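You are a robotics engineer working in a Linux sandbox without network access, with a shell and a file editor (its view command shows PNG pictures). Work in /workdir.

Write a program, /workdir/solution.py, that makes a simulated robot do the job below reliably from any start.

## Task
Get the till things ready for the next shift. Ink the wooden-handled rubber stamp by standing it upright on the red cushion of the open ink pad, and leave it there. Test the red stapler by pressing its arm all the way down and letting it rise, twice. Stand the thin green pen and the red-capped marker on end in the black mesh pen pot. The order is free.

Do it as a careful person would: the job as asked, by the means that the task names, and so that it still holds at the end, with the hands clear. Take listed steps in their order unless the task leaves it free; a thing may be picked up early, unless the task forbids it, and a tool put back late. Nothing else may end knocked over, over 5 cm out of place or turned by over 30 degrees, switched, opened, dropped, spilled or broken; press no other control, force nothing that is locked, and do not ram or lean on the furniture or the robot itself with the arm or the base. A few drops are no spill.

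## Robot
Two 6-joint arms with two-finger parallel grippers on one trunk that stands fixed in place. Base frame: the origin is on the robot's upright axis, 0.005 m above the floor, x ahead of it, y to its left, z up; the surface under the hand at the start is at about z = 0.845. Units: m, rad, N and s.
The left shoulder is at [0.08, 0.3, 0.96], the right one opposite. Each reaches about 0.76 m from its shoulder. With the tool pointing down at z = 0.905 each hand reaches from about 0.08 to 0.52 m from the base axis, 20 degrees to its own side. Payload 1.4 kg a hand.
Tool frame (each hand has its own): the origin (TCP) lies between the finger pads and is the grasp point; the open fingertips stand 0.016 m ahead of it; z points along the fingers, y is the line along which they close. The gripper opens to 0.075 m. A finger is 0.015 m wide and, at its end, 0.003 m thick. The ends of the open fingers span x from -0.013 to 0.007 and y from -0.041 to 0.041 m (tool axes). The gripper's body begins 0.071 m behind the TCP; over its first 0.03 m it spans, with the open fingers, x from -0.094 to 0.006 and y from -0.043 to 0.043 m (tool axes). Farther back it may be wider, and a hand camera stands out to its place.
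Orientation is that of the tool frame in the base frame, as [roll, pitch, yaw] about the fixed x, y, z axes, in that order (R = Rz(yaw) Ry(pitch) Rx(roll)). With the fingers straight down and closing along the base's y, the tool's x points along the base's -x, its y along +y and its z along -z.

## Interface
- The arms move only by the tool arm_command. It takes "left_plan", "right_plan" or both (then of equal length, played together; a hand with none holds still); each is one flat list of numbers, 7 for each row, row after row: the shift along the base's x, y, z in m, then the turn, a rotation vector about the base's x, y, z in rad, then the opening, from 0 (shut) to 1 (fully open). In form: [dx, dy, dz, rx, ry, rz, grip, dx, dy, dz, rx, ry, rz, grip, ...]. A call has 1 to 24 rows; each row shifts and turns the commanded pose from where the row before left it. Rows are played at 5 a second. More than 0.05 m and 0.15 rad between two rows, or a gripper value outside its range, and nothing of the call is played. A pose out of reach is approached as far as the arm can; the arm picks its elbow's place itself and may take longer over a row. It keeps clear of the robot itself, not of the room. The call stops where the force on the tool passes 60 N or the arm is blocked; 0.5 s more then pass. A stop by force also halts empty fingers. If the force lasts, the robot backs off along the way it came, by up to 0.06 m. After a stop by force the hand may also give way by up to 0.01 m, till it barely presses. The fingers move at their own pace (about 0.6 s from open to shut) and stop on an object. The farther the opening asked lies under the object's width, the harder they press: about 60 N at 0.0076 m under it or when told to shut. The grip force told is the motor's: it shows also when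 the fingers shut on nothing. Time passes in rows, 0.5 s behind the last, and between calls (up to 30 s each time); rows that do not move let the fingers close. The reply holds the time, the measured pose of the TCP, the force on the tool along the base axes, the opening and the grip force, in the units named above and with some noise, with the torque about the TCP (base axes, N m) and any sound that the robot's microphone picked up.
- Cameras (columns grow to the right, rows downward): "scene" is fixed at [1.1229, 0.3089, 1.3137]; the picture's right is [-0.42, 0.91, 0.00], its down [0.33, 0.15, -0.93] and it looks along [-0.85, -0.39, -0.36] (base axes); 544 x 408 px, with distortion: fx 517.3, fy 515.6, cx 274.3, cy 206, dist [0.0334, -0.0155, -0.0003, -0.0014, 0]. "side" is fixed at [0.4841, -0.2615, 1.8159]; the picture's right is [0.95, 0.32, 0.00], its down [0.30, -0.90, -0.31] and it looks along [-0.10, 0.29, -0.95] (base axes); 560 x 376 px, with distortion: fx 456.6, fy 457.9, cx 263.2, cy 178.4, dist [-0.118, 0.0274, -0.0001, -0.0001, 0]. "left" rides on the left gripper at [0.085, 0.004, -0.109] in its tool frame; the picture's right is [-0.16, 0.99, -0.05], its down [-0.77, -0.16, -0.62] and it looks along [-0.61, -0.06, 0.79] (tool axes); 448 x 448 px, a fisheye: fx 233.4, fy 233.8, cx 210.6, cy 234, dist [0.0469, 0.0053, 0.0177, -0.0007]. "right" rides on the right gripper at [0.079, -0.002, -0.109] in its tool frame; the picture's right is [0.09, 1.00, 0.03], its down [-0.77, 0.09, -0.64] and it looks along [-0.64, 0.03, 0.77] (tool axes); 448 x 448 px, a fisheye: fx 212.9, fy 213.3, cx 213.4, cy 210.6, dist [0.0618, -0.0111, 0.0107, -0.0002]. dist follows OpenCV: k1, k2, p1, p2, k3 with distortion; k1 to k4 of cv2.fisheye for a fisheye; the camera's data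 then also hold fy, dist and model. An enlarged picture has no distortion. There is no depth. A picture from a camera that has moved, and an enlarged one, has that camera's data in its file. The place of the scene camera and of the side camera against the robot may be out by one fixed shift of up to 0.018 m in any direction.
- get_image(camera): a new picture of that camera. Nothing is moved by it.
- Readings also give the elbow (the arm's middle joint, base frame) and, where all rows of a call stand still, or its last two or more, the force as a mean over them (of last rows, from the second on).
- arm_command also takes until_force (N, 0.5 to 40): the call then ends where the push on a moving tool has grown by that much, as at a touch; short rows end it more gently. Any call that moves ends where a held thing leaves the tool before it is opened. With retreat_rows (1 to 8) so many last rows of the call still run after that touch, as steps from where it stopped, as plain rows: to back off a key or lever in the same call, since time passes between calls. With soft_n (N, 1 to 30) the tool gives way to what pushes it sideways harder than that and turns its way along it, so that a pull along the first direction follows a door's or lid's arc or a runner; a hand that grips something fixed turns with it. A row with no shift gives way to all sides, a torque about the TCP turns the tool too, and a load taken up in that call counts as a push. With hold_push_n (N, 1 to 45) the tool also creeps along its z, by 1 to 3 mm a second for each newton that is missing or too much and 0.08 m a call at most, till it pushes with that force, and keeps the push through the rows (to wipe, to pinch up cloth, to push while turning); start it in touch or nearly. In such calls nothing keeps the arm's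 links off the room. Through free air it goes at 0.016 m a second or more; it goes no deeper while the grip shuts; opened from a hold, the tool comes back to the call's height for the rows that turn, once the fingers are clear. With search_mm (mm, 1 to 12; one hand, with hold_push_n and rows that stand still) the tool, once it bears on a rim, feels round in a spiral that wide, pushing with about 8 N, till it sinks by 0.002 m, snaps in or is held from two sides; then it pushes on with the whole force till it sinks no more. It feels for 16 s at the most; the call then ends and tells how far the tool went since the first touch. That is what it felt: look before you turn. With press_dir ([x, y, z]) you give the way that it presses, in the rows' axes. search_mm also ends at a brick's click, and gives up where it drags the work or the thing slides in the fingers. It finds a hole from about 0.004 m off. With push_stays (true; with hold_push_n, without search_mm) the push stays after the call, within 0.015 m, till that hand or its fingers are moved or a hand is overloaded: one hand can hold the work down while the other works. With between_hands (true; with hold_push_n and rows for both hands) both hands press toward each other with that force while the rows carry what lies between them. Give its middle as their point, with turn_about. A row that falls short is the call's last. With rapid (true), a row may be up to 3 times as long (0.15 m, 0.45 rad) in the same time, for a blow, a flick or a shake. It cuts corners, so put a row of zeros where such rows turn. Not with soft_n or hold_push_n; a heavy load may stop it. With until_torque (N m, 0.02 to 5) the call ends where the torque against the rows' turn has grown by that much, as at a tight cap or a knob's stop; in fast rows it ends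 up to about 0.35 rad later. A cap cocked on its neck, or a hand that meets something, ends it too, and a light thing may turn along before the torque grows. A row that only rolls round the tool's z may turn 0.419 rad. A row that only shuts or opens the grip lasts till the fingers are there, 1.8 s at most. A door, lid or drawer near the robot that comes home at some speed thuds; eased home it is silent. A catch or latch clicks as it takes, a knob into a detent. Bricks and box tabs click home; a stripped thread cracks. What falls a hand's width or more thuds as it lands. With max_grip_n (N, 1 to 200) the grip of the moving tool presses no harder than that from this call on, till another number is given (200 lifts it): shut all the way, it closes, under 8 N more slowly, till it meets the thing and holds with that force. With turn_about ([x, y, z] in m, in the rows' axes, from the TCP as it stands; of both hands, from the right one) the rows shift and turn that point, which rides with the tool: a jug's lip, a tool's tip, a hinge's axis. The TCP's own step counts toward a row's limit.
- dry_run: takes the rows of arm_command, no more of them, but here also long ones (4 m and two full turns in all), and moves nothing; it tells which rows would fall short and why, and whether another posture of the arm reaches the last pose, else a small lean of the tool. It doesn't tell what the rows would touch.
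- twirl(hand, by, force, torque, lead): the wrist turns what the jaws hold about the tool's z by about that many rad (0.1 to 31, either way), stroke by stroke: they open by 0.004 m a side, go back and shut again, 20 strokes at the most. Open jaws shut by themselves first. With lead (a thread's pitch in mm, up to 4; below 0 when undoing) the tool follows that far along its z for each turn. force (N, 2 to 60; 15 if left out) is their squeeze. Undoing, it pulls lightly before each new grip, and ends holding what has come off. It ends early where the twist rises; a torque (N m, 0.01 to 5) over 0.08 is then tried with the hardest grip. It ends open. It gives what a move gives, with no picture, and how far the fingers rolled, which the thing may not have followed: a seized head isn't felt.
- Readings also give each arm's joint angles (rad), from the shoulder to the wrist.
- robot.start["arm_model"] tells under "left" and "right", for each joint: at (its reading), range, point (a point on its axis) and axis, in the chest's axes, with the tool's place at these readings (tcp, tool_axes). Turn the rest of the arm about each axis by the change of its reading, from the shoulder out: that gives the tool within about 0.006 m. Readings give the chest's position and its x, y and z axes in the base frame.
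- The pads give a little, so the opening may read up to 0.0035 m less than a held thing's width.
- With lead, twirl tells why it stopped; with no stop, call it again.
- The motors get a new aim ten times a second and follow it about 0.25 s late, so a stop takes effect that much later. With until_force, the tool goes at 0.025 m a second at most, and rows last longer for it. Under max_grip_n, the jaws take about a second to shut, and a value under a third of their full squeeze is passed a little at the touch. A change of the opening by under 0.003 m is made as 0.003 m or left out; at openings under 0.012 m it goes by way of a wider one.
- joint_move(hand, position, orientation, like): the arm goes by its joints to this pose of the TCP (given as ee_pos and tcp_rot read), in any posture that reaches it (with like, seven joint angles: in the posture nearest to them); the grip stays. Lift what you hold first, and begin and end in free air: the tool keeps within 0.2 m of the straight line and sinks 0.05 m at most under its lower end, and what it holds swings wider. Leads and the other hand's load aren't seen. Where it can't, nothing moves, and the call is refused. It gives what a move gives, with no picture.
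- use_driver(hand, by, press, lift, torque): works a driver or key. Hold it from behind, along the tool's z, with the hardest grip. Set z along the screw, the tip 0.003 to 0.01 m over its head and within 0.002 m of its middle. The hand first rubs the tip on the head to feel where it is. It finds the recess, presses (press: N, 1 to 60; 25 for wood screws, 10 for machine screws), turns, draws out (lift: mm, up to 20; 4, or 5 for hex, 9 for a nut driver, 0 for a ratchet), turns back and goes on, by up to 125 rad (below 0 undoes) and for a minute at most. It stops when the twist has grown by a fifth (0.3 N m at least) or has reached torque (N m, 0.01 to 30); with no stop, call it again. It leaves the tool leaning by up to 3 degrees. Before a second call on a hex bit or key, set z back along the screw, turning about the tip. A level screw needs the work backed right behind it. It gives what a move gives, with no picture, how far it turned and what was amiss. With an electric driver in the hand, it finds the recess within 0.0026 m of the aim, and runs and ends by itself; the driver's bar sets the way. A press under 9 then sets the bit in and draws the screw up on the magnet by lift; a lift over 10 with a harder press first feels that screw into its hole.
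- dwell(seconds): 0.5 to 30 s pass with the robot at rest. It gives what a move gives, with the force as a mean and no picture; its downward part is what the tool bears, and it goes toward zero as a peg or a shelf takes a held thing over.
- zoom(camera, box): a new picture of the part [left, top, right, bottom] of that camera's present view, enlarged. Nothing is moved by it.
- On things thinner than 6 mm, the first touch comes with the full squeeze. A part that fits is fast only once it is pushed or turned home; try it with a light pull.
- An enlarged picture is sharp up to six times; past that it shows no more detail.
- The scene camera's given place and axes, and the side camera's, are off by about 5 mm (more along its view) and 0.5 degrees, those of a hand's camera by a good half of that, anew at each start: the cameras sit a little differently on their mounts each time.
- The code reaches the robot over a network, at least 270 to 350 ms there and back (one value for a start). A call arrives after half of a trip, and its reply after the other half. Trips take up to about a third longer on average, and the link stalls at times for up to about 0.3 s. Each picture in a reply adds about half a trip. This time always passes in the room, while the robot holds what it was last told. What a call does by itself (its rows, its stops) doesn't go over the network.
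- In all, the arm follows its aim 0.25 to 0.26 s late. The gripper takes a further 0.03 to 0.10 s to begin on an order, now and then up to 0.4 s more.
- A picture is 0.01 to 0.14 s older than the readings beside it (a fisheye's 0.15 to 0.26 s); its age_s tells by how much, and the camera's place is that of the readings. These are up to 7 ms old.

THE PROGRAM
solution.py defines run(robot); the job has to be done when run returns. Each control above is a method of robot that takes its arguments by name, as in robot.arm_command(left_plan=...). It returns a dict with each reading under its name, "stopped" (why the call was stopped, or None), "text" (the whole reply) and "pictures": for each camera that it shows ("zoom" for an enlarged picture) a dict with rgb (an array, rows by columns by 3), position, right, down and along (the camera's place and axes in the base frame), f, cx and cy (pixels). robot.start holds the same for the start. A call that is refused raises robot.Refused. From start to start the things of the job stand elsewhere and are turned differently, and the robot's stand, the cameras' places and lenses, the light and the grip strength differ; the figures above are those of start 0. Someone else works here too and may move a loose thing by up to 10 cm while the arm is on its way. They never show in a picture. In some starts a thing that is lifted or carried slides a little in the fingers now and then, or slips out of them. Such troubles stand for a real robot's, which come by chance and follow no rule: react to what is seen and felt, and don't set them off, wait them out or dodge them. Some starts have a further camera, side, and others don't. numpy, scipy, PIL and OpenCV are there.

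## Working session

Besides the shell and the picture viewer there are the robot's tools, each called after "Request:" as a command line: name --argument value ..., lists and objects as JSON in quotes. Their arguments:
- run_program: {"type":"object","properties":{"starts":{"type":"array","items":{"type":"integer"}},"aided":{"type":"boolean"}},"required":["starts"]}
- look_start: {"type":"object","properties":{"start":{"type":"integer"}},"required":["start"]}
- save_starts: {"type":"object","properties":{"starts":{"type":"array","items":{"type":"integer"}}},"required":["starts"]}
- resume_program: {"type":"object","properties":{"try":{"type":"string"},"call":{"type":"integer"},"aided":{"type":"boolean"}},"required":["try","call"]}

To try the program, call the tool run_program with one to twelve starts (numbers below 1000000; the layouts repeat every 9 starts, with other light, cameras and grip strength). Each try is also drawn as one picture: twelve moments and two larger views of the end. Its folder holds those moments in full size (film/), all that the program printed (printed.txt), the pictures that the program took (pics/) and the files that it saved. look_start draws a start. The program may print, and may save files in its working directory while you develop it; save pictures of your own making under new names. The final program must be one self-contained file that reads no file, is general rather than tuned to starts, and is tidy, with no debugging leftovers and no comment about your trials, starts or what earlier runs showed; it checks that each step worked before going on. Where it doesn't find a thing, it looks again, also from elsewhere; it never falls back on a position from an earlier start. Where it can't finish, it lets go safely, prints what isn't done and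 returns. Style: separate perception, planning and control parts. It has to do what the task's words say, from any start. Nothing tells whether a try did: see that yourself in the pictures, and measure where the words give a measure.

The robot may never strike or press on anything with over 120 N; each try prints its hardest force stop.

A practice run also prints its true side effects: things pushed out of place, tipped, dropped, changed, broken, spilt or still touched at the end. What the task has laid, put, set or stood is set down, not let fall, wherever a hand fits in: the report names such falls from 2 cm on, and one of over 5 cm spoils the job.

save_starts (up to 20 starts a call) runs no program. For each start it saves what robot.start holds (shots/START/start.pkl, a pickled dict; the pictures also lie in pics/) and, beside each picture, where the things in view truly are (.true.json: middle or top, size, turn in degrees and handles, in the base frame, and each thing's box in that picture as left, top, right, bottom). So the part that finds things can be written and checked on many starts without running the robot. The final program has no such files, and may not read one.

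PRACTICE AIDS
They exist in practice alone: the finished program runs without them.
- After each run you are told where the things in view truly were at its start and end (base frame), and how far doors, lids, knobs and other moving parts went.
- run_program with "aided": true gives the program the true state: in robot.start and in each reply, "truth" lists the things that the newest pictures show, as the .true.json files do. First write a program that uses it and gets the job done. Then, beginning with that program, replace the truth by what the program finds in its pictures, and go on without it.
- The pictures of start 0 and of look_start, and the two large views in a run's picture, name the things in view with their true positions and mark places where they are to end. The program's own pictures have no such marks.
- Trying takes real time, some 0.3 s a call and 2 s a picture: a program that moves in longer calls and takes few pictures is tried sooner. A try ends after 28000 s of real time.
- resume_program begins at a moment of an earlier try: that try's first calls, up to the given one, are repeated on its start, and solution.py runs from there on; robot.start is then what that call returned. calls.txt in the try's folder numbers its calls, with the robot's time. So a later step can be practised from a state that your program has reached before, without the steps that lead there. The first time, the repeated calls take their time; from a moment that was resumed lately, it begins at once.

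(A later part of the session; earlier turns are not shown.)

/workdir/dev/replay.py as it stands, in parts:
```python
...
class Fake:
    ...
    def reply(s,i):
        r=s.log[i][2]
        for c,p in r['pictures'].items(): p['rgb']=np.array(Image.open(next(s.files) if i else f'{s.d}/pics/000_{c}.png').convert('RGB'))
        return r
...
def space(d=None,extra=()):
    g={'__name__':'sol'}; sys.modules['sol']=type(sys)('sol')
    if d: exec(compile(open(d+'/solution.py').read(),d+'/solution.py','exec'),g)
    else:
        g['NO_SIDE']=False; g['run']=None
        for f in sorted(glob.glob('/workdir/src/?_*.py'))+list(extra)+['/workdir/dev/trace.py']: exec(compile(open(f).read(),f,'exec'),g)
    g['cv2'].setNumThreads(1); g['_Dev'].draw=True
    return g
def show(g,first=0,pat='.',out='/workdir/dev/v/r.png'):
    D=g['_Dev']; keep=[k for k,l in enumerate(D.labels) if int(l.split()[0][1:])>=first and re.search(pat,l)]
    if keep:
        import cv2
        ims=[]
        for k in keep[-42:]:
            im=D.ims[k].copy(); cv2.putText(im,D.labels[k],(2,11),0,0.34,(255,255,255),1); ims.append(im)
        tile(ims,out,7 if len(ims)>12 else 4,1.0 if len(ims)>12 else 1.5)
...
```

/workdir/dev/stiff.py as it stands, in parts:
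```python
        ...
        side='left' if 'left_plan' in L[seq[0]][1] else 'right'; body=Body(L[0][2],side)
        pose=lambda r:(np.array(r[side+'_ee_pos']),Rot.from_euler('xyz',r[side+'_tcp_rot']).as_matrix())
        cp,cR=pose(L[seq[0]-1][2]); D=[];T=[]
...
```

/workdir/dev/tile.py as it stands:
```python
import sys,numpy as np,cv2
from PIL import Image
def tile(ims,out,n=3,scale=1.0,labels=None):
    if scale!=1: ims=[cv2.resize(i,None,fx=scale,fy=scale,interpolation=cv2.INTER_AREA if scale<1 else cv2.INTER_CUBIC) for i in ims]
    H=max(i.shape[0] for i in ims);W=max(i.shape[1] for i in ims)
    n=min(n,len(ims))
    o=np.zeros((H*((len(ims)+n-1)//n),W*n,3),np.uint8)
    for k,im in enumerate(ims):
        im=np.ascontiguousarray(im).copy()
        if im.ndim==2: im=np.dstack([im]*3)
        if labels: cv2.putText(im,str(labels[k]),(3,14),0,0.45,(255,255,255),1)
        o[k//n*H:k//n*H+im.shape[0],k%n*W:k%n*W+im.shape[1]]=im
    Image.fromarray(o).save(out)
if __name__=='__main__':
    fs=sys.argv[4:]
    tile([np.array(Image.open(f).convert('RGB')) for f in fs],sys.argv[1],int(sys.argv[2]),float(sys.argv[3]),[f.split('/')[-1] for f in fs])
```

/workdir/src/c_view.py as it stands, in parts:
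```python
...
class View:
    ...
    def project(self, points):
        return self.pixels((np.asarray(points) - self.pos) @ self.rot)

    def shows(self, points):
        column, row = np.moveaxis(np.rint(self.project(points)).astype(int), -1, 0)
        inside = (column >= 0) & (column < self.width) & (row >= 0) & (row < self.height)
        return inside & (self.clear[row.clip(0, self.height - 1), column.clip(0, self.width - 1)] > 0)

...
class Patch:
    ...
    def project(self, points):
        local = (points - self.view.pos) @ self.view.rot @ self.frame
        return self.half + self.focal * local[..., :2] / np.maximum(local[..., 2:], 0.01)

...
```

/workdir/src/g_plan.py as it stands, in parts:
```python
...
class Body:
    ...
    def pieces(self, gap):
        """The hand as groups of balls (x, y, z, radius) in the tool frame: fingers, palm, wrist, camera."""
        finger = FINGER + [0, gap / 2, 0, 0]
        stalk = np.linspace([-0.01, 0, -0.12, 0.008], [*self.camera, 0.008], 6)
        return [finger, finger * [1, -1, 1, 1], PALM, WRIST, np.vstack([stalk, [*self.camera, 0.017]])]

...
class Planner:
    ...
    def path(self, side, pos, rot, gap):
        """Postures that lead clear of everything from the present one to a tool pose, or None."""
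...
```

```bash
cd /workdir && python - <<'EOF'
import sys; sys.path.insert(0,'dev')
from replay import *
import cv2
g=space(); G=g
ims=[]
for d,calls in (('runs/011_start5',(5,6)),('runs/011_start8',(5,6))):
    f=Fake(d); bodies={s:g['Body'](f.start,s) for s in g['SIDES']}; st={}
    for i in range(1,7):
        r=f.reply(i)
        if 'left_ee_pos' in r: st=r
        if i in calls:
            cam=list(r['pictures'])[0]; v=g['View'](cam,r['pictures'][cam])
            for s in g['SIDES']:
                pos=np.array(st[s+'_ee_pos']); rot=g['Rot'].from_euler('xyz',st[s+'_tcp_rot']).as_matrix()
                c=pos+rot@[-0.02,0,-0.09]
                if not v.shows(c): continue
                pa=g['Patch'](v,c,0.16,0.001); im=np.ascontiguousarray((pa.rgb**0.5*255).astype(np.uint8))
                for b in np.vstack(bodies[s].pieces(0.075)):
                    q=pa.project(pos+rot@b[:3]); cv2.circle(im,tuple(np.rint(q).astype(int).tolist()),int(b[3]*1000),(0,255,255),1)
                ims.append(im)
tile(ims,'dev/v/r.png',4,1.0)
EOF
```

```text
(no output)
```

View /workdir/dev/v/r.png

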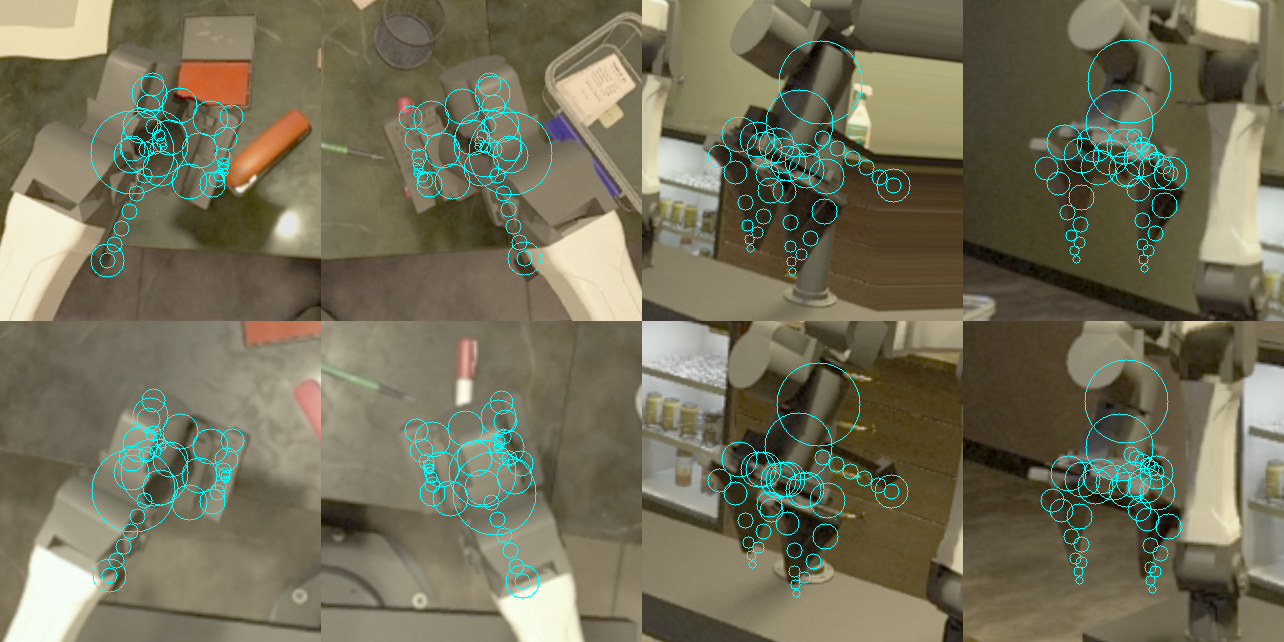

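```bash
cd /workdir && ls && wc -l src/* && cat src/a_head.py src/h_arm.py
```

```text
build.py
dev
pics
runs
shots
solution.py
src
start0
   48 src/a_head.py
  131 src/b_shapes.py
  216 src/c_view.py
   70 src/d_search.py
  203 src/e_belief.py
  198 src/f_eyes.py
  440 src/g_plan.py
  123 src/h_arm.py
  258 src/i_job.py
   72 src/kin.py
 1759 total
"""Gets the till things ready: inks the stamp, tests the stapler, stands pen and marker in the pot.

Perception fits outline models of the things to the pictures and keeps one joint estimate of the
things, the counter and the errors of the cameras and arms.  Planning searches grasps, placements and
paths against an arm model.  Control plays them and feels for contact.  The job ties these together
and checks each step.
"""
import itertools
from dataclasses import dataclass, replace
from functools import cached_property

import cv2
import numpy as np
from scipy.spatial.transform import Rotation as Rot

UP = np.array([0.0, 0.0, 1.0])
FLAT = np.array([1.0, 1.0, 0.0])
DEG = np.pi / 180
SIDES = ("left", "right")


def unit(v):
    v = np.asarray(v, float)
    return v / np.maximum(np.linalg.norm(v, axis=-1, keepdims=True), 1e-12)


def turn(vector):
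    return Rot.from_rotvec(vector).as_matrix()


def turn_between(first, second):
    """Rotation vector, in base axes, that takes orientation `first` to `second`."""
    return Rot.from_matrix(second @ first.T).as_rotvec()


def frame_along(axis):
    """An orientation whose x is `axis` and whose y is level."""
    side = unit(np.cross(UP, axis) + [0, 1e-9, 0])
    return np.stack([axis, side, np.cross(axis, side)], -1)


def ramp(x, zero, one):
    return np.clip((x - zero) / (one - zero), 0.0, 1.0)


def wrap(angle, period=2 * np.pi):
    return (angle + period / 2) % period - period / 2


# ======================================================================================================
# Control
# ======================================================================================================

ROWS = 24
ROW_SHIFT, ROW_TURN = 0.03, 0.11
FEEL_STEP = 0.005
HARDEST_PUSH = 49.0
FLEX = 0.01     # by how much the readings overstate the tool's way under that push


class Setback(Exception):
    """A step did not go as planned."""


class Arm:
    """Moves one arm.  The poses that it is given are true ones, as far as the belief knows its errors."""

    def __init__(self, robot, side, body, belief):
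        self.robot, self.side, self.body, self.belief = robot, side, body, belief
        self.joints = np.array(robot.start[side + "_joint angles"])[body.real]
        self.opening = FULL_GAP
        self.read(robot.start)

    def read(self, reply):
        side = self.side
        joints = np.array(reply[side + "_joint angles"])[self.body.real]
        self.belief.fade(side + " sag", np.exp(-np.linalg.norm(joints - self.joints) / 1.5), ARM_SAG)
        self.joints, self.gap = joints, reply[side + "_finger_gap"]
        self.force, self.pos = np.array(reply[side + "_wrist_force"]), np.array(reply[side + "_ee_pos"])
        self.rot = Rot.from_euler("xyz", reply[side + "_tcp_rot"]).as_matrix()
        self.belief.readings[side] = self.pos, self.rot

    def play(self, steps, **options):
        """Plays rows of shift and turn."""
        rows = [[*step, self.opening / FULL_GAP] for step in steps]
        for first in range(0, len(rows), ROWS):
            plan = {self.side + "_plan": [float(value) for row in rows[first:first + ROWS] for value in row]}
            reply = self.robot.arm_command(**plan, **options)
            self.read(reply)
            if reply["stopped"]:
                raise Setback(reply["stopped"])

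    def grip(self, opening, force=40):
        self.opening = min(opening, FULL_GAP)
        self.play([np.zeros(6)] * 2, max_grip_n=force)

    def follow(self, postures, pace):
        """Goes from posture to posture, evenly in all joints."""
        pos, rot = self.body.forward(np.vstack([np.linspace(a, b, 300) for a, b in zip(postures, postures[1:])]))
        shifts = np.linalg.norm(np.diff(pos, axis=0), axis=1)
        turns = Rot.from_matrix(rot[1:] @ np.swapaxes(rot[:-1], 1, 2)).magnitude()
        run = np.append(0, np.cumsum(np.maximum(shifts / ROW_SHIFT, turns / ROW_TURN)))
        speeds = np.ones(int(run[-1] / pace) + 3)
        speeds[[0, -1]] = 0.35
        stations = np.searchsorted(run, run[-1] * np.cumsum(speeds) / speeds.sum()).clip(0, len(run) - 1)
        poses = [(self.pos, self.rot), *zip(pos[stations], rot[stations])]
        self.play([[*(b[0] - a[0]), *turn_between(a[1], b[1])] for a, b in zip(poses, poses[1:])])

    def shift(self, way, twist=(0, 0, 0), stride=0.012):
        count = 1 + int(max(np.linalg.norm(way) / stride, np.linalg.norm(twist) / ROW_TURN))
        self.play([np.append(way, twist) / count] * count)

    def error(self, pos, rot):
        """The shift and the turn that are left to a pose."""
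        pos, rot = self.belief.as_read(self.side, pos, rot)
        return pos - self.pos, turn_between(self.rot, rot)

    def move(self, pos, rot, tolerance=0.002):
        """Goes straight to a pose in free air, and makes up for what the soft joints fall short."""
        for _ in range(4):
            way, twist = self.error(pos, rot)
            if np.linalg.norm(way) < tolerance and np.linalg.norm(twist) < 12 * tolerance:
                return
            self.shift(way, twist)

    def touch(self, pos, rot, way, beyond):
        """Goes along `way` to a pose and at most that far past it, till the tool stops following.

        Gives how far past the pose that was (below 0: short of it), or None if nothing was met.  The joints
        stick for some millimetres even in free air, so only a halt over several steps counts as a touch.
        """
        steps, gains = [], []
        for _ in range(50):
            error, twist = self.error(pos, rot)
            left, before = error @ way, self.pos
            stalled = np.flatnonzero(np.cumsum(gains[::-1]) < 0.0008 + 0.1 * np.cumsum(steps[::-1]))
            lag = sum(steps[-1 - stalled[-1]:]) if len(stalled) else 0.0
            if lag > (0.019 if left > 0.002 else 0.014):
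                self.shift(-lag * way)
                return -left
            if left < -beyond and not lag:
                return None
            step = FEEL_STEP if lag else np.clip(left - 0.004, FEEL_STEP, 0.014)
            aside = error - left * way
            steer = 0.7 * (not lag and (np.linalg.norm(aside) > 0.0015 or np.linalg.norm(twist) > 0.02))
            self.shift(step * way + steer * aside, steer * twist, stride=0.008)
            steps.append(step)
            gains.append((self.pos - before) @ way)
            TRACE("step", left * 1000, step * 1000, gains[-1] * 1000, aside * 1000, self.force)
        raise Setback("the arm does not follow")

    def press(self, travel):
        """Pushes down what the tool touches till it has given about `travel` and gives no more, then eases off.

        Tells whether it got there.
        """
        heights, step = [self.pos[2]], 0.012

        def bottomed(count):
            return len(heights) > count and heights[0] - heights[-1 - count] > 0.8 * travel \
                and heights[-1 - count] - heights[-1] < 0.1 * step * count

        try:
            while not bottomed(2) and len(heights) < 20 and np.linalg.norm(self.force) < HARDEST_PUSH:
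                self.shift(-step * UP)
                heights.append(self.pos[2])
                TRACE("press", step * 1000 * (len(heights) - 1), (heights[0] - self.pos[2]) * 1000, self.force)
            self.shift(len(heights) * step * UP, stride=0.02)
        except Setback:
            heights.append(heights[-1])
        return bottomed(1) or heights[0] - heights[-1] > travel + FLEX
```

```bash
cd /workdir && cat src/g_plan.py
```

```text
# ======================================================================================================
# Planning: the arm and the room
# ======================================================================================================

FULL_GAP, FINGERTIP = 0.075, 0.016
FINGER = np.array([(1, 2, 12, 4), (-6, 2, 4, 5), (0, 3, -6, 6), (-16, 3, -8, 6), (-1, 6, -24, 8), (-30, 5, -28, 8),
                   (-5, 11, -52, 13), (-55, 8, -50, 12), (-80, 8, -56, 12)]) / 1000
PALM = np.array([(x, y, -84, 18) for x in (-10, -44, -78) for y in (-34, 0, 34)]) / 1000
WRIST = np.array([(-44, 0, -120, 34), (-44, 0, -166, 42)]) / 1000


def tool_rot(heading, pitch):
    """The tool pointing down, then swung outward by `pitch` and turned to `heading`."""
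    return turn(heading * UP) @ turn([0, -pitch, 0]) @ np.diag([-1.0, 1.0, -1.0])


class Body:
    """Model of one arm: a base yaw, three parallel pitches, a wrist yaw and a roll, and its hand."""

    def __init__(self, start, side):
        model = start["arm_model"][side]
        chest, axes = np.array(start["chest position"]), np.array(start["chest axes"])
        self.real = [i for i, axis in enumerate(model["axis"]) if np.linalg.norm(axis) > 0.5]
        self.at, self.range = np.array(model["at"])[self.real], np.array(model["range"])[self.real]
        self.point = p = np.array(model["point"])[self.real] @ axes + chest
        self.axis = a = unit(np.array(model["axis"])[self.real] @ axes)
        self.tcp = np.array(model["tcp"]) @ axes + chest
        self.tool = Rot.from_matrix((np.array(model["tool_axes"]) @ axes).T).as_matrix()
        wrist = p[5] + a[5] * ((p[4] - p[5]) @ a[5])
        self.wrist_in_tool = self.tool.T @ (wrist - self.tcp)
        self.base = p[0] * FLAT
        self.shoulder = np.linalg.norm((p[1] - p[0])[:2]), p[1][2]
        self.lengths = [np.linalg.norm(b - c) for b, c in ((p[2], p[1]), (p[3], p[2]), (wrist, p[3]))]
        sway_axis = np.cross(wrist - p[3], np.cross(UP, wrist - self.base))
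        self.sign = np.sign([a[0][2], 1, 1, 1, a[4] @ sway_axis, a[5] @ self.tool[:, 2]])
        self.offset = self.at - self.sign * self.angles(self.tcp, self.tool)[0]
        lens = start["pictures"][side]
        self.camera = self.tool.T @ (lens["position"] - 0.011 * np.array(lens["along"]) - self.tcp)

    def angles(self, pos, rot):
        """Geometric joint angles for tool poses, and how far the arm is from its full stretch."""
        wrist = pos + rot @ self.wrist_in_tool - self.base
        yaw = np.arctan2(wrist[..., 1], wrist[..., 0])
        c, s = np.cos(yaw)[..., None], np.sin(yaw)[..., None]
        out, left = c * rot[..., 0, :] + s * rot[..., 1, :], c * rot[..., 1, :] - s * rot[..., 0, :]
        pitch = np.arctan2(out[..., 2], -rot[..., 2, 2])
        sway, roll = np.arcsin(np.clip(left[..., 2], -1, 1)), np.arctan2(left[..., 0], left[..., 1])
        upper, fore, neck = self.lengths
        r = np.hypot(wrist[..., 0], wrist[..., 1]) - neck * np.sin(pitch) - self.shoulder[0]
        z = wrist[..., 2] + neck * np.cos(pitch) - self.shoulder[1]
        span = np.hypot(r, z)
        bend = np.arccos(np.clip((span ** 2 - upper ** 2 - fore ** 2) / (2 * upper * fore), -1, 1))
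        lean = np.arctan2(r, z) - np.arctan2(fore * np.sin(bend), upper + fore * np.cos(bend))
        return np.stack([yaw, lean, bend, -pitch - lean - bend, sway, roll], -1), upper + fore - span

    def inverse(self, pos, rot):
        """Joint readings for tool poses, and their margin (about rad) to the nearest limit."""
        angles, slack = self.angles(pos, rot)
        joints = self.offset + self.sign * angles
        margin = np.minimum(joints - self.range[:, 0], self.range[:, 1] - joints)
        return joints, np.minimum(margin.min(-1), 12 * slack)

    def chain(self, joints):
        """The rigid motion (turn, shift) of each link from the model's posture."""
        rot, shift, motions = np.eye(3), np.zeros(3), []
        for point, axis, angle in zip(self.point, self.axis, np.moveaxis(joints - self.at, -1, 0)):
            step = turn(np.multiply.outer(angle, axis))
            shift = shift + (rot @ (point - step @ point)[..., None])[..., 0]
            rot = rot @ step
            motions.append((rot, shift))
        return motions

    def forward(self, joints):
        rot, shift = self.chain(joints)[-1]
        return rot @ self.tcp + shift, rot @ self.tool

    def wrist_axes(self, pos, rot):
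        pitch = unit(np.cross(UP, pos + rot @ self.wrist_in_tool - self.base))
        return np.stack([pitch, unit(np.cross(pitch, rot[..., 2])), rot[..., 2]], -1)

    def pieces(self, gap):
        """The hand as groups of balls (x, y, z, radius) in the tool frame: fingers, palm, wrist, camera."""
        finger = FINGER + [0, gap / 2, 0, 0]
        stalk = np.linspace([-0.01, 0, -0.12, 0.008], [*self.camera, 0.008], 6)
        return [finger, finger * [1, -1, 1, 1], PALM, WRIST, np.vstack([stalk, [*self.camera, 0.017]])]

    def links(self, joints):
        """Upper arm, forearm and wrist as pairs of balls in the base frame."""
        places = [rot @ point + shift for (rot, shift), point in zip(self.chain(joints), self.point)]
        return [np.array([[*places[k], 0.05], [*places[k + 1], 0.05]]) for k in (1, 2, 3)]


def thing_balls(thing):
    """A thing that is carried, as balls in the base frame."""
    if thing.name == "stamp":
        balls = [(x, y, 0.009, 0.01) for x in (-0.022, 0, 0.022) for y in (-0.007, 0.007)] + [(0, 0, 0.035, 0.01)]
    else:
        half, radius = thing.shape.points[:, 0].max(), thing.shape.rest
        balls = [(x, 0, 0, radius) for x in np.linspace(radius - half, half - radius, 12)]
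    balls = np.array(balls)
    return np.column_stack([thing.place(balls[:, :3]), balls[:, 3] * thing.size])


def outside(corners, points):
    """How far points lie outside the convex hull of `corners`, seen from above."""
    hull = cv2.convexHull(np.float32(corners)[:, :2].copy())[:, 0]
    normals = unit((np.roll(hull, -1, axis=0) - hull)[:, ::-1] * [1, -1])
    return (points[..., :2] @ normals.T - (hull * normals).sum(1)).max(-1)


class Room:
    """What an arm has to keep clear of."""

    def __init__(self, counter, things, seen_area, other_hand):
        self.counter, self.things, self.seen_area, self.other_hand = counter, things, seen_area, other_hand

    def to_things(self, points):
        """Distance from points to the nearest thing; the pot counts as a tube."""
        nearest = np.full(points.shape[:-1], 1.0)
        for thing in self.things:
            local = (points - thing.pos) @ thing.rot / thing.size
            for middle, half, corner in thing.shape.bulk:
                beyond = np.abs(local - middle) - half + [corner, corner, 0]
                level = (np.linalg.norm(np.maximum(beyond[..., :2], 0), axis=-1)
                         + np.minimum(beyond[..., :2].max(-1), 0) - corner)
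                level = np.abs(level + 0.0015) - 0.0015 if thing.name == "pot" else level
                distance = (np.hypot(np.maximum(level, 0), np.maximum(beyond[..., 2], 0))
                            + np.minimum(np.maximum(level, beyond[..., 2]), 0))
                nearest = np.minimum(nearest, distance * thing.size)
        for *middle, radius in self.other_hand:
            nearest = np.minimum(nearest, np.linalg.norm(points - middle, axis=-1) - radius)
        return nearest

    def clearances(self, pos, rot, balls):
        """For balls fixed to the tool: room to the things, room to the counter, and depth in unknown ground."""
        points = pos[:, None] + balls[:, :3] @ np.swapaxes(rot, -1, -2)
        height = points[..., 2] - balls[:, 3] - self.counter
        unknown = np.minimum(outside(self.seen_area, points) + balls[:, 3] - 0.04, 0.11 - height)
        return self.to_things(points) - balls[:, 3], height, np.maximum(unknown, 0)


def shortfall(have, wanted):
    return np.maximum(1 - have / wanted, 0) ** 2


# ======================================================================================================
# Planning: grasps, placements and paths
# ======================================================================================================

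HOVER = 0.04                    # height of the tool over a grasp, before and after it
KNOB_HEIGHT = 0.06
STAPLER_PRESS = np.array([-0.053, 0, 0.056])
STAPLER_TRAVEL = 0.018


@dataclass
class Grasp:
    """A tool pose in a thing's frame."""
    pos: np.ndarray
    rot: np.ndarray
    gap: float = FULL_GAP
    cost: float = 0.0

    def on(self, where):
        """The tool's pose for one pose of the thing, or for many."""
        return where.pos + where.rot @ self.pos, where.rot @ self.rot


@dataclass
class Places:
    """Poses to set a thing down in, each with the way up from it and a cost."""
    pos: np.ndarray
    rot: np.ndarray
    lift: np.ndarray
    cost: np.ndarray

    def __getitem__(self, index):
        return Places(self.pos[index], self.rot[index], self.lift[index], self.cost[index])

    @staticmethod
    def of(rows):
        return Places(*map(np.array, zip(*rows)))


@dataclass
class Plan:
    cost: float
    side: str
    grasp: Grasp
    stopover: Places = None     # where to lay the thing down for a better grasp; None: straight to its goal


def working_gap(thing):
    """How far the fingers open to take a thing or to let it go."""
    return FULL_GAP if thing.name == "stamp" else 2 * thing.shape.rest + 0.024


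def lying_grasps(thing, to_stand):
    """Grasps across a lying thing, with the fingertips on the counter: near an end to stand it up."""
    if thing.name == "stamp":
        holds, height = [(KNOB_HEIGHT * UP * thing.size, -UP)], 0.015
    else:
        offsets = [thing.shape.points[:, 0].max() * thing.size - 0.027] if to_stand else [0.005, 0.035]
        holds = [(-offset * down, down) for offset in offsets for down in (np.eye(3)[0], -np.eye(3)[0])]
        height = thing.shape.rest * thing.size
    grasps, (tip_x, _, tip_z, tip_radius) = [], FINGER[0]
    for (point, down), way, tilt, bank in itertools.product(holds, (1, -1), range(-35, 31, 5), (0, -8, 8)):
        ahead = way * unit(thing.rot @ down * FLAT)
        upright = np.stack([ahead, np.cross(ahead, UP), -UP], 1)
        rot = thing.rot.T @ turn(bank * DEG * ahead) @ upright @ turn([0, tilt * DEG, 0])
        tip = point + thing.rot.T @ UP * (tip_radius - height)
        cost = 0.08 * abs(bank) + 0.25 * (tilt / 30) ** 2
        grasps.append(Grasp(tip - rot @ [tip_x, 0, tip_z], rot, working_gap(thing), cost))
    return grasps


def standing_grasps(stamp):
    """Grasps across the knob of the standing stamp."""
    grasps = []
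    for heading, pitch, roll in itertools.product(range(0, 360, 10), range(10, 76, 5), (0, -20, 20)):
        rot = tool_rot(heading * DEG, pitch * DEG) @ turn(roll * DEG * UP)
        grasps.append(Grasp(KNOB_HEIGHT * stamp.size * UP - rot @ [-0.004, 0, 0], rot, FULL_GAP, 0.04 * abs(roll)))
    return grasps


def cushion_places(pad):
    return Places.of((pad.place([0, 0, 0.014]), turn((pad.yaw + half + off * DEG) * UP), 0.022 * UP, 0.06 * abs(off))
                     for half in (0, np.pi) for off in (0, -6, 6, -12, 12))


def pot_places(pen, pot, down, room):
    """Poses of a pen in the pot with its end `down` (1 or -1 along its x) on the floor."""
    half, radius = pen.shape.points[:, 0].max() * pen.size, pen.shape.rest * pen.size
    steps = np.arange(-0.027, 0.028, 0.003)
    feet = pot.pos + [(x, y, POT_FLOOR) for x in steps for y in steps if np.hypot(x, y) < 0.029]
    rows = []
    for lean, bearing in [(0, 0)] + list(itertools.product((7, 14, 20), range(0, 360, 45))):
        axis = turn(bearing * DEG * UP) @ turn([0, lean * DEG, 0]) @ UP
        free = room.to_things(feet[:, None] + np.linspace(0.005, 0.13, 14)[:, None] * axis).min(1) - radius
        foot, cost = feet[free.argmax()], 0.02 * lean + 2.5 * shortfall(free.max(), 0.022)
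        rows += [(foot + (half + short) * axis, turn(spin * DEG * axis) @ frame_along(-down * axis),
                  axis * (POT_RIM * pot.size + 0.018 - short) / axis[2], cost + 120 * short)
                 for spin in range(0, 360, 12) for short in (0, 0.01)]
    return Places.of(rows)


class Planner:
    def __init__(self, belief, arms):
        self.belief, self.arms = belief, arms
        self.footprints = np.zeros((0, 3))      # where things were seen to rest: that much is surely counter
        self.random = np.random.default_rng(0)

    def note_footprints(self):
        self.footprints = np.vstack([self.footprints] + [t.place(t.shape.points) for t in self.belief.things()])

    def room(self, side, *but):
        other = self.arms[SIDES[side == "left"]]
        pos, rot = self.belief.hand(other.side)
        balls = [(*(pos + rot @ point), radius) for *point, radius in
                 [(-0.02, 0, -0.04, 0.07), (-0.044, 0, -0.14, 0.08), (*other.body.camera, 0.03)]]
        seen = np.vstack([self.footprints, *(0.7 * arm.body.base for arm in self.arms.values()), [0.3, 0, 0]])
        return Room(self.belief.counter, self.belief.things(*but), seen, balls)

    def joints(self, side, pos, rot):
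        return self.arms[side].body.inverse(*self.belief.as_read(side, pos, rot))

    def pose_costs(self, side, pos, rot, lift, gap, room):
        """Cost of working at each of many tool poses and of coming straight down to it; inf if impossible."""
        costs = np.full(len(pos), np.inf)
        able = np.flatnonzero(self.arms[side].body.inverse(pos, rot)[1] > -0.25)
        if not len(able):
            return costs
        lift = np.broadcast_to(lift, pos.shape)
        margin = np.min([self.joints(side, pos[able] + k * lift[able], rot[able])[1] for k in (0, 1)], 0)
        able, margin = able[margin > 0.03], margin[margin > 0.03]
        balls = np.vstack(self.arms[side].body.pieces(gap))
        tips = balls[:, 2] > -0.015
        to_things, height, unknown = room.clearances(pos[able], rot[able], balls)
        free = np.minimum(to_things + 0.008 * tips, np.where(tips, 1, height + 0.004)).min(1)
        costs[able] = np.where(free > 0.009, 2 * shortfall(margin, 0.2) + 4 * shortfall(free, 0.03)
                               + 12 * unknown.max(1), np.inf)
        return costs

    def grasp_costs(self, side, thing, grasps, room):
        pos, rot = map(np.array, zip(*(grasp.on(thing) for grasp in grasps)))
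        return self.pose_costs(side, pos, rot, HOVER * UP, grasps[0].gap, room) + [grasp.cost for grasp in grasps]

    def place_costs(self, side, grasp, places, room):
        return self.pose_costs(side, *grasp.on(places), places.lift, grasp.gap, room) + places.cost

    def goals(self, thing, room):
        """A function that gives the poses in which the thing may end when held by a certain grasp."""
        if thing.name == "stamp":
            places = cushion_places(self.belief.thing("pad"))
            return lambda grasp: places
        ends = {down: pot_places(thing, self.belief.thing("pot"), down, room) for down in (1, -1)}
        return lambda grasp: ends[-1 if (grasp.pos + 0.01 * grasp.rot[:, 2])[0] > 0 else 1]

    def stopovers(self, thing, room, rest):
        """Free places on the counter for a thing that rests as it does in orientation `rest`."""
        low, high = self.footprints.min(0), self.footprints.max(0)
        height = room.counter + thing.size * (0.016 * (rest[2, 2] < 0.6) if thing.name == "stamp" else thing.shape.rest)
        grid = np.array([(x, y, height) for x, y in itertools.product(*map(np.arange, low[:2], high[:2], (0.02, 0.02)))])
        grid = grid[outside(self.footprints, grid) < 0]
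        rots = turn(np.arange(0, 360, 15)[:, None] * DEG * UP) @ rest
        pos, rots = np.repeat(grid, len(rots), 0), np.tile(rots, (len(grid), 1, 1))
        balls = thing_balls(replace(thing, pos=np.zeros(3), rot=np.eye(3)))
        points = pos[:, None] + balls[:, :3] @ np.swapaxes(rots, 1, 2)
        free = (room.to_things(points) - balls[:, 3]).min(1)
        cost = 2 * np.linalg.norm(pos - thing.pos, axis=1) + shortfall(free, 0.04)
        good = (free > 0.018) & (outside(self.footprints, points).max(1) < 0.025)
        return Places(pos, rots, np.tile(0.025 * UP, (len(pos), 1)), cost)[good]

    def refuge(self, side, name, grasp, rest):
        """The nearest free place to put a held thing back on the counter; failing that, right under it."""
        thing, room = self.belief.thing(name), self.room(side, name)
        spots = self.stopovers(thing, room, rest)
        costs = self.place_costs(side, grasp, spots, room)
        if costs.min(initial=np.inf) < np.inf:
            return spots[costs.argmin()]
        lift = (thing.place(thing.shape.points)[:, 2].min() - room.counter) * UP
        return Places(thing.pos - lift, thing.rot, lift, 0.0)

    def fetch(self, name):
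        """The best way to pick a thing up: for its goal at once, or for a stopover from which that is easier."""
        thing, plans = self.belief.thing(name), []
        rooms = {side: self.room(side, name) for side in SIDES}
        grasps = lying_grasps(thing, True) if is_lying(thing) else standing_grasps(thing)
        goals = {side: self.goals(thing, rooms[side]) for side in SIDES}

        def to_goal(side, grasp):
            return self.place_costs(side, grasp, goals[side](grasp), rooms[side]).min()

        for side in SIDES:
            plans += [Plan(cost + to_goal(side, grasp), side, grasp) for grasp, cost
                      in zip(grasps, self.grasp_costs(side, thing, grasps, rooms[side])) if cost < np.inf]
        detour = 1.5
        if min((plan.cost for plan in plans), default=np.inf) > detour:
            spots = self.stopovers(thing, rooms["right"], thing.rot)
            onward = np.full(len(spots.cost), np.inf)
            for side, grasp in itertools.product(SIDES, grasps):
                rest = grasp.cost + to_goal(side, grasp) if grasp.cost < 0.35 else np.inf
                if rest < np.inf:
                    again = self.pose_costs(side, *grasp.on(spots), HOVER * UP, grasp.gap, rooms[side])
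                    onward = np.minimum(onward, rest + again)
            best = np.argsort(onward + spots.cost)[:400]
            spots = replace(spots[best], cost=(onward + spots.cost)[best])
            grasps = lying_grasps(thing, False) if is_lying(thing) else grasps
            for side in SIDES:
                for grasp, cost in zip(grasps, self.grasp_costs(side, thing, grasps, rooms[side])):
                    if cost < np.inf and len(best):
                        costs = self.place_costs(side, grasp, spots, rooms[side])
                        plans.append(Plan(detour + cost + costs.min(), side, grasp, spots[costs.argmin()]))
        return min((plan for plan in plans if plan.cost < np.inf), key=lambda plan: plan.cost, default=None)

    def placement(self, side, name, grasp):
        """The best final pose for a thing as it now sits in the hand."""
        room = self.room(side, name)
        places = self.goals(self.belief.thing(name), room)(grasp)
        swing = Rot.from_matrix(grasp.on(places)[1] @ self.belief.hand(side)[1].T).magnitude()
        costs = self.place_costs(side, grasp, places, room) + 0.3 * np.minimum(swing, 0.5)
        return places[costs.argmin()] if costs.min() < np.inf else None

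    def press(self):
        """The best way to put the shut fingertips on the front of the stapler's arm."""
        stapler, plans = self.belief.thing("stapler"), []
        for side in SIDES:
            body, grasps = self.arms[side].body, []
            out = stapler.place(STAPLER_PRESS) - body.base
            for pitch, roll in itertools.product(range(0, 41, 4), range(-90, 91, 15)):
                rot = tool_rot(np.arctan2(out[1], out[0]), pitch * DEG) @ turn(roll * DEG * UP)
                rot = stapler.rot.T @ rot
                cost = ((pitch - 10) / 20) ** 2 + 0.3 * (roll / 90) ** 2
                grasps.append(Grasp(STAPLER_PRESS * stapler.size - rot @ [0.002, 0, FINGERTIP], rot, 0.0, cost))
            pos, rot = map(np.array, zip(*(grasp.on(stapler) for grasp in grasps)))
            costs = self.pose_costs(side, pos - 0.02 * UP, rot, (HOVER + 0.02) * UP, 0.0, self.room(side, "stapler"))
            deep = self.joints(side, pos - 0.15 * UP, rot)[1]
            plans += [Plan(cost + grasp.cost + 2 * shortfall(margin, 0.1), side, grasp)
                      for grasp, cost, margin in zip(grasps, costs, deep) if cost < np.inf]
        return min(plans, key=lambda plan: plan.cost, default=None)

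    def lookout(self, side, variant=0):
        """A tool pose that is out of the way and from which the hand's camera overlooks the counter."""
        inward, reach, height, pitch = [(22, 0.31, 0.21, 25), (42, 0.38, 0.2, 25), (0, 0.36, 0.22, 28)][variant]
        body = self.arms[side].body
        heading = -np.sign(body.base[1]) * inward * DEG
        pos = body.base + [reach * np.cos(heading), reach * np.sin(heading), self.belief.counter + height]
        return pos, tool_rot(heading, pitch * DEG)

    def above(self, side, pos, rot, height):
        """A tool pose that much higher, swung outward only as far as the arm needs."""
        body = self.arms[side].body
        rots = turn(np.outer(-np.arange(0, 60, 2) * DEG, body.wrist_axes(pos, rot)[:, 0])) @ rot
        margin = self.joints(side, pos + height * UP, rots)[1]
        return pos + height * UP, rots[np.minimum(margin, 0.03).argmax()]

    def present_grasp(self, side, name):
        thing, (pos, rot) = self.belief.thing(name), self.belief.hand(side)
        return Grasp((pos - thing.pos) @ thing.rot, thing.rot.T @ rot, working_gap(thing))

    def path(self, side, pos, rot, gap):
        """Postures that lead clear of everything from the present one to a tool pose, or None."""
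        arm = self.arms[side]
        body, held = arm.body, [thing for thing in self.belief.things() if self.belief.holder(thing.name) == side]
        room = self.room(side, *(thing.name for thing in held))
        balls = body.pieces(gap)
        hand_pos, hand_rot = self.belief.hand(side)
        for load in map(thing_balls, held):
            balls.append(np.column_stack([(load[:, :3] - hand_pos) @ hand_rot, load[:, 3]]))
        balls = np.vstack(balls)
        first = body.inverse(*self.belief.readings[side])[0]
        last, margin = self.joints(side, pos, rot)
        if margin < -0.06:
            return None
        limits = body.range[:, 0] + 0.02, body.range[:, 1] - 0.02
        last = np.clip(last, *limits)

        def rate(vias):
            corners = np.array([first, *vias, last])
            legs = np.linalg.norm(np.diff(corners, axis=0) * [1, 1, 0.8, 0.6, 0.5, 0.3], axis=1)
            postures = np.vstack([np.linspace(a, b, 2 + int(leg / 0.03)) for a, b, leg in zip(corners, corners[1:], legs)])
            to_things, height, unknown = room.clearances(*self.belief.as_true(side, *body.forward(postures)), balls)
            free = np.minimum(to_things, height + 0.012).min(1)
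            tight = 8 * shortfall(free, 0.035) + 30 * unknown.max(1)
            lack = max(min(0.012, free[0], free[-1]) - 0.002 - free.min(), 0)
            return legs.sum() * (1 + tight.mean()) + 1000 * lack, lack, corners

        ups, downs = ([np.clip(self.joints(side, *self.above(side, *end, height))[0], *limits) for height in heights]
                      for end, heights in (((hand_pos, hand_rot), (0.02, 0.06, 0.11, 0.17)), ((pos, rot), (0, 0.03, 0.08, 0.14))))
        options = [rate(vias) for vias in [(), *itertools.product(ups, downs)]]
        best = min(options, key=lambda option: option[0])
        if len(best[2]) > 2 or best[1] > 0:
            for width in np.geomspace(0.3, 0.04, 150):
                vias = best[2][1:-1] if len(best[2]) > 2 else np.linspace(first, last, 4)[1:-1]
                tried = rate(np.clip(vias + width * self.random.normal(size=vias.shape) * (self.random.random(vias.shape) < 0.4), *limits))
                best = min(best, tried, key=lambda option: option[0])
        TRACE("path", side, best[0], best[1], len(best[2]))
        return best[2] if best[1] < 0.004 else None
```

```bash
cd /workdir && cat src/i_job.py
```

```text
# ======================================================================================================
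# The job
# ======================================================================================================

CHORES = {"stapler": "pressing the stapler twice", "stamp": "standing the stamp on the ink pad",
          "pen": "standing the pen in the pot", "marker": "standing the marker in the pot"}
GOALS = {"stamp": "pad", "pen": "pot", "marker": "pot"}
WIDTHS = {"stamp": 0.03, "pen": 0.009, "marker": 0.0175}
MOST_SETBACKS = 6


class Job:
    def __init__(self, robot):
        start = robot.start
        bodies = {side: Body(start, side) for side in SIDES}
        counter = np.mean([start[side + "_ee_pos"][2] for side in SIDES]) - 0.038
        self.belief = Belief(list(start["pictures"]), counter, {side: bodies[side].wrist_axes for side in SIDES})
        self.arms = {side: Arm(robot, side, bodies[side], self.belief) for side in SIDES}
        self.eyes, self.planner = Eyes(robot, self.belief, self.arms), Planner(self.belief, self.arms)
        self.troubles = (Setback, robot.Refused)
        self.setbacks = dict.fromkeys(CHORES, 0)
        self.presses = 0
        self.taken = None       # what was picked up last, as it rested then

    # ---- getting about and looking

    def travel(self, side, pos, rot):
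        arm = self.arms[side]
        way, twist = arm.error(pos, rot)
        if np.linalg.norm(way) < 0.012 and np.linalg.norm(twist) < 0.1:
            return
        postures = self.planner.path(side, pos, rot, arm.gap)
        if postures is None:
            raise Setback(f"no clear way for the {side} hand")
        arm.follow(postures, 0.6 if self.belief.load(side) else 1.0)
        if np.linalg.norm(arm.error(pos, rot)[0]) > 0.04:
            raise Setback(f"the {side} hand did not arrive")

    def stand_back(self, sides=SIDES, variant=0):
        for side in sides:
            self.travel(side, *self.planner.lookout(side, variant))
            if self.arms[side].opening < FULL_GAP:
                self.arms[side].grip(FULL_GAP)

    def survey(self):
        """Looks over the whole counter, from further lookouts while something is not found."""
        missing = list(JOB_THINGS)
        for variant in range(3):
            self.stand_back(variant=variant)
            views = self.eyes.overview()
            missing = [name for name in missing if not self.eyes.locate(name, views)]
            if not missing:
                break
        for name in missing:
            print(f"The {name} is not to be seen.")
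            self.belief.forget(name)
        self.planner.note_footprints()

    def recheck(self, side, name):
        """Looks at a thing again from where the hand is.  Tells whether it is still about where it was."""
        before = self.belief.thing(name)
        view = self.eyes.glance(side, name)
        for other in [name, *view.misses]:
            seen = self.eyes.confirm(other, [view, *self.eyes.close_ups(other)])
            if not (seen or self.eyes.find(other, self.eyes.overview(other))) and other == name:
                raise Setback(f"the {name} is out of sight")
        now = self.belief.thing(name)
        moved = np.linalg.norm(now.place(now.shape.points) - before.place(now.shape.points), axis=1).max()
        TRACE("recheck", name, moved)
        return moved < 0.012

    def approach(self, plan, name, heights):
        """Comes down over a thing in stages.  Tells whether it has stayed in its place."""
        arm = self.arms[plan.side]
        self.stand_back([side for side in SIDES if side != plan.side])
        for height in heights:
            pos, rot = plan.grasp.on(self.belief.thing(name))
            if height < HOVER:
                arm.move(pos + height * UP, rot)
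            else:
                self.travel(plan.side, *self.planner.above(plan.side, pos, rot, height))
            if not self.recheck(plan.side, name):
                print(f"The {name} has been moved.")
                return False
            if arm.opening != plan.grasp.gap:
                arm.grip(plan.grasp.gap)
        return True

    def rise(self, side, height):
        pos, rot = self.belief.hand(side)
        self.arms[side].move(*self.planner.above(side, pos, rot, height), tolerance=0.008)

    # ---- the stapler

    def test_stapler(self):
        plan = self.planner.press()
        if plan is None:
            raise Setback("the stapler is out of reach")
        if not self.approach(plan, "stapler", (0.09, HOVER, 0.015)):
            raise Setback("the stapler has been moved")
        arm = self.arms[plan.side]
        while self.presses < 2:
            stapler = self.belief.thing("stapler")
            depth = arm.touch(*plan.grasp.on(stapler), -UP, 0.01)
            TRACE("stapler touched", depth)
            if depth is None or depth < -0.012:
                raise Setback("the stapler's arm was not felt where it was seen")
            if not arm.press(STAPLER_TRAVEL * stapler.size):
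                raise Setback("the stapler's arm did not go all the way down")
            self.presses += 1
            if not self.recheck(plan.side, "stapler"):
                raise Setback("the stapler has shifted")
        self.rise(plan.side, HOVER)

    # ---- picking up and setting down

    def holds(self, side, name):
        return -0.006 < self.arms[side].gap - WIDTHS[name] * self.belief.size(name) < 0.004

    def pick(self, plan, name):
        side, arm, lying = plan.side, self.arms[plan.side], is_lying(self.belief.thing(name))
        if not self.approach(plan, name, (0.09, HOVER, 0.024)):
            raise Setback(f"the {name} has been moved")
        pos, rot = plan.grasp.on(self.belief.thing(name))
        depth = arm.touch(pos, rot, -UP, 0.01 if lying else -0.0015)
        TRACE("down at grasp", name, depth)
        if depth is not None and depth < -0.007:
            raise Setback(f"the fingers met something over the {name}")
        if not self.recheck(side, name):
            raise Setback(f"the {name} has been moved")
        self.taken = self.belief.thing(name)
        arm.grip(0)
        TRACE("gripped", name, arm.gap)
        if not self.holds(side, name):
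            arm.grip(plan.grasp.gap)
            raise Setback(f"the fingers missed the {name}")
        self.eyes.note_grasp(side, self.taken)
        self.rise(side, 0.025)

    def check_load(self, side, name):
        """Feels and looks how a thing sits in the fingers; gives that as a grasp."""
        if not self.holds(side, name):
            raise Setback(f"the {name} has slipped from the fingers")
        seen = self.eyes.confirm(name, [self.eyes.glance(side), *self.eyes.close_ups(name)])
        TRACE("load", name, seen, self.arms[side].gap)
        if not seen:
            raise Setback(f"the {name} does not show in the fingers as expected")
        return self.planner.present_grasp(side, name)

    def carry(self, plan, name):
        """Takes the held thing to just over where it is to go; gives that place and the grasp."""
        side, arm = plan.side, self.arms[plan.side]
        for _ in range(5):
            grasp = self.check_load(side, name)
            place = plan.stopover or self.planner.placement(side, name, grasp)
            if place is None:
                raise Setback(f"the {name} cannot be put in its place as it is held")
            pos, rot = grasp.on(place)
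            way, twist = arm.error(pos + place.lift, rot)
            if np.linalg.norm(way) < 0.015 and np.linalg.norm(twist) < 0.12:
                arm.move(pos + place.lift, rot)
                return place, grasp
            self.travel(side, pos + place.lift, rot)
            if plan.stopover is None:
                self.recheck(side, GOALS[name])
        raise Setback(f"the {name} did not come to rest over its place")

    def set_down(self, plan, name, place, grasp):
        side, arm = plan.side, self.arms[plan.side]
        pos, rot = grasp.on(place)
        depth = arm.touch(pos, rot, -unit(place.lift), 0.01)
        TRACE("down at place", name, depth)
        short = depth is not None and depth < -0.009
        if short or (plan.stopover is None and not self.recheck(side, GOALS[name])):
            arm.move(pos + place.lift, rot, tolerance=0.005)
            return False
        self.let_go(side, name, grasp.gap)
        return True

    def let_go(self, side, name, gap):
        arm, thing = self.arms[side], self.belief.thing(name)
        arm.grip(arm.gap + 0.007)
        self.eyes.note_release(thing)
        arm.grip(gap)
        pos, rot = self.belief.hand(side)
        arm.move(*self.planner.above(side, pos - 0.025 * rot[:, 2], rot, 0.035), tolerance=0.008)

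    def put_away(self, plan, name):
        TRACE("plan", name, plan.cost, plan.side, plan.grasp.pos, plan.stopover and plan.stopover.pos)
        self.pick(plan, name)
        if not any(self.set_down(plan, name, *self.carry(plan, name)) for _ in range(3)):
            raise Setback(f"the {name} does not go down in its place")

    def free_hands(self):
        """Sets down what a hand still holds, and lifts both hands off whatever they are at."""
        for side, arm in self.arms.items():
            name = self.belief.load(side)
            if name and arm.gap > 0.004:
                grasp = self.planner.present_grasp(side, name)
                place = self.planner.refuge(side, name, grasp, self.taken.rot)
                pos, rot = grasp.on(place)
                self.travel(side, pos + place.lift, rot)
                arm.touch(pos, rot, -UP, 0.04)
                self.let_go(side, name, grasp.gap)
            elif name:
                self.belief.forget(name)
            if self.belief.hand(side)[0][2] < self.belief.counter + 0.1:
                self.rise(side, 0.05)

    # ---- the whole

    def is_done(self, name):
        if name == "stapler":
            return self.presses >= 2
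        if not self.belief.knows(name, GOALS[name]):
            return False
        thing, goal = self.belief.thing(name), self.belief.thing(GOALS[name])
        return on_cushion(thing, goal) if name == "stamp" else in_pot(thing, goal)

    def next_step(self):
        """Does one more step of the job.  Tells whether there was any left to try."""
        left = [name for name in CHORES if not self.is_done(name) and self.setbacks[name] < MOST_SETBACKS]
        if not left:
            return False
        name = min(left, key=lambda name: self.setbacks[name] // 2)
        try:
            if not self.belief.knows(name, GOALS.get(name, name)):
                raise Setback(f"not all that is needed for {CHORES[name]} was found")
            if name == "stapler":
                self.test_stapler()
            else:
                plan = self.planner.fetch(name)
                if plan is None:
                    raise Setback(f"no hand gets at the {name}")
                self.put_away(plan, name)
            self.setbacks[name] += 0.5
        except self.troubles as trouble:
            print(f"Setback in {CHORES[name]}: {trouble}")
            self.setbacks[name] += 1
            self.free_hands()
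        self.survey()
        return True

    def run(self):
        try:
            self.free_hands()
            self.survey()
            while self.next_step():
                pass
        except self.troubles as trouble:
            print(f"Giving up: {trouble}")
        undone = [words for name, words in CHORES.items() if not self.is_done(name)]
        print("Not done: " + "; ".join(undone) + "." if undone else "All done.")


def run(robot):
    Job(robot).run()
```

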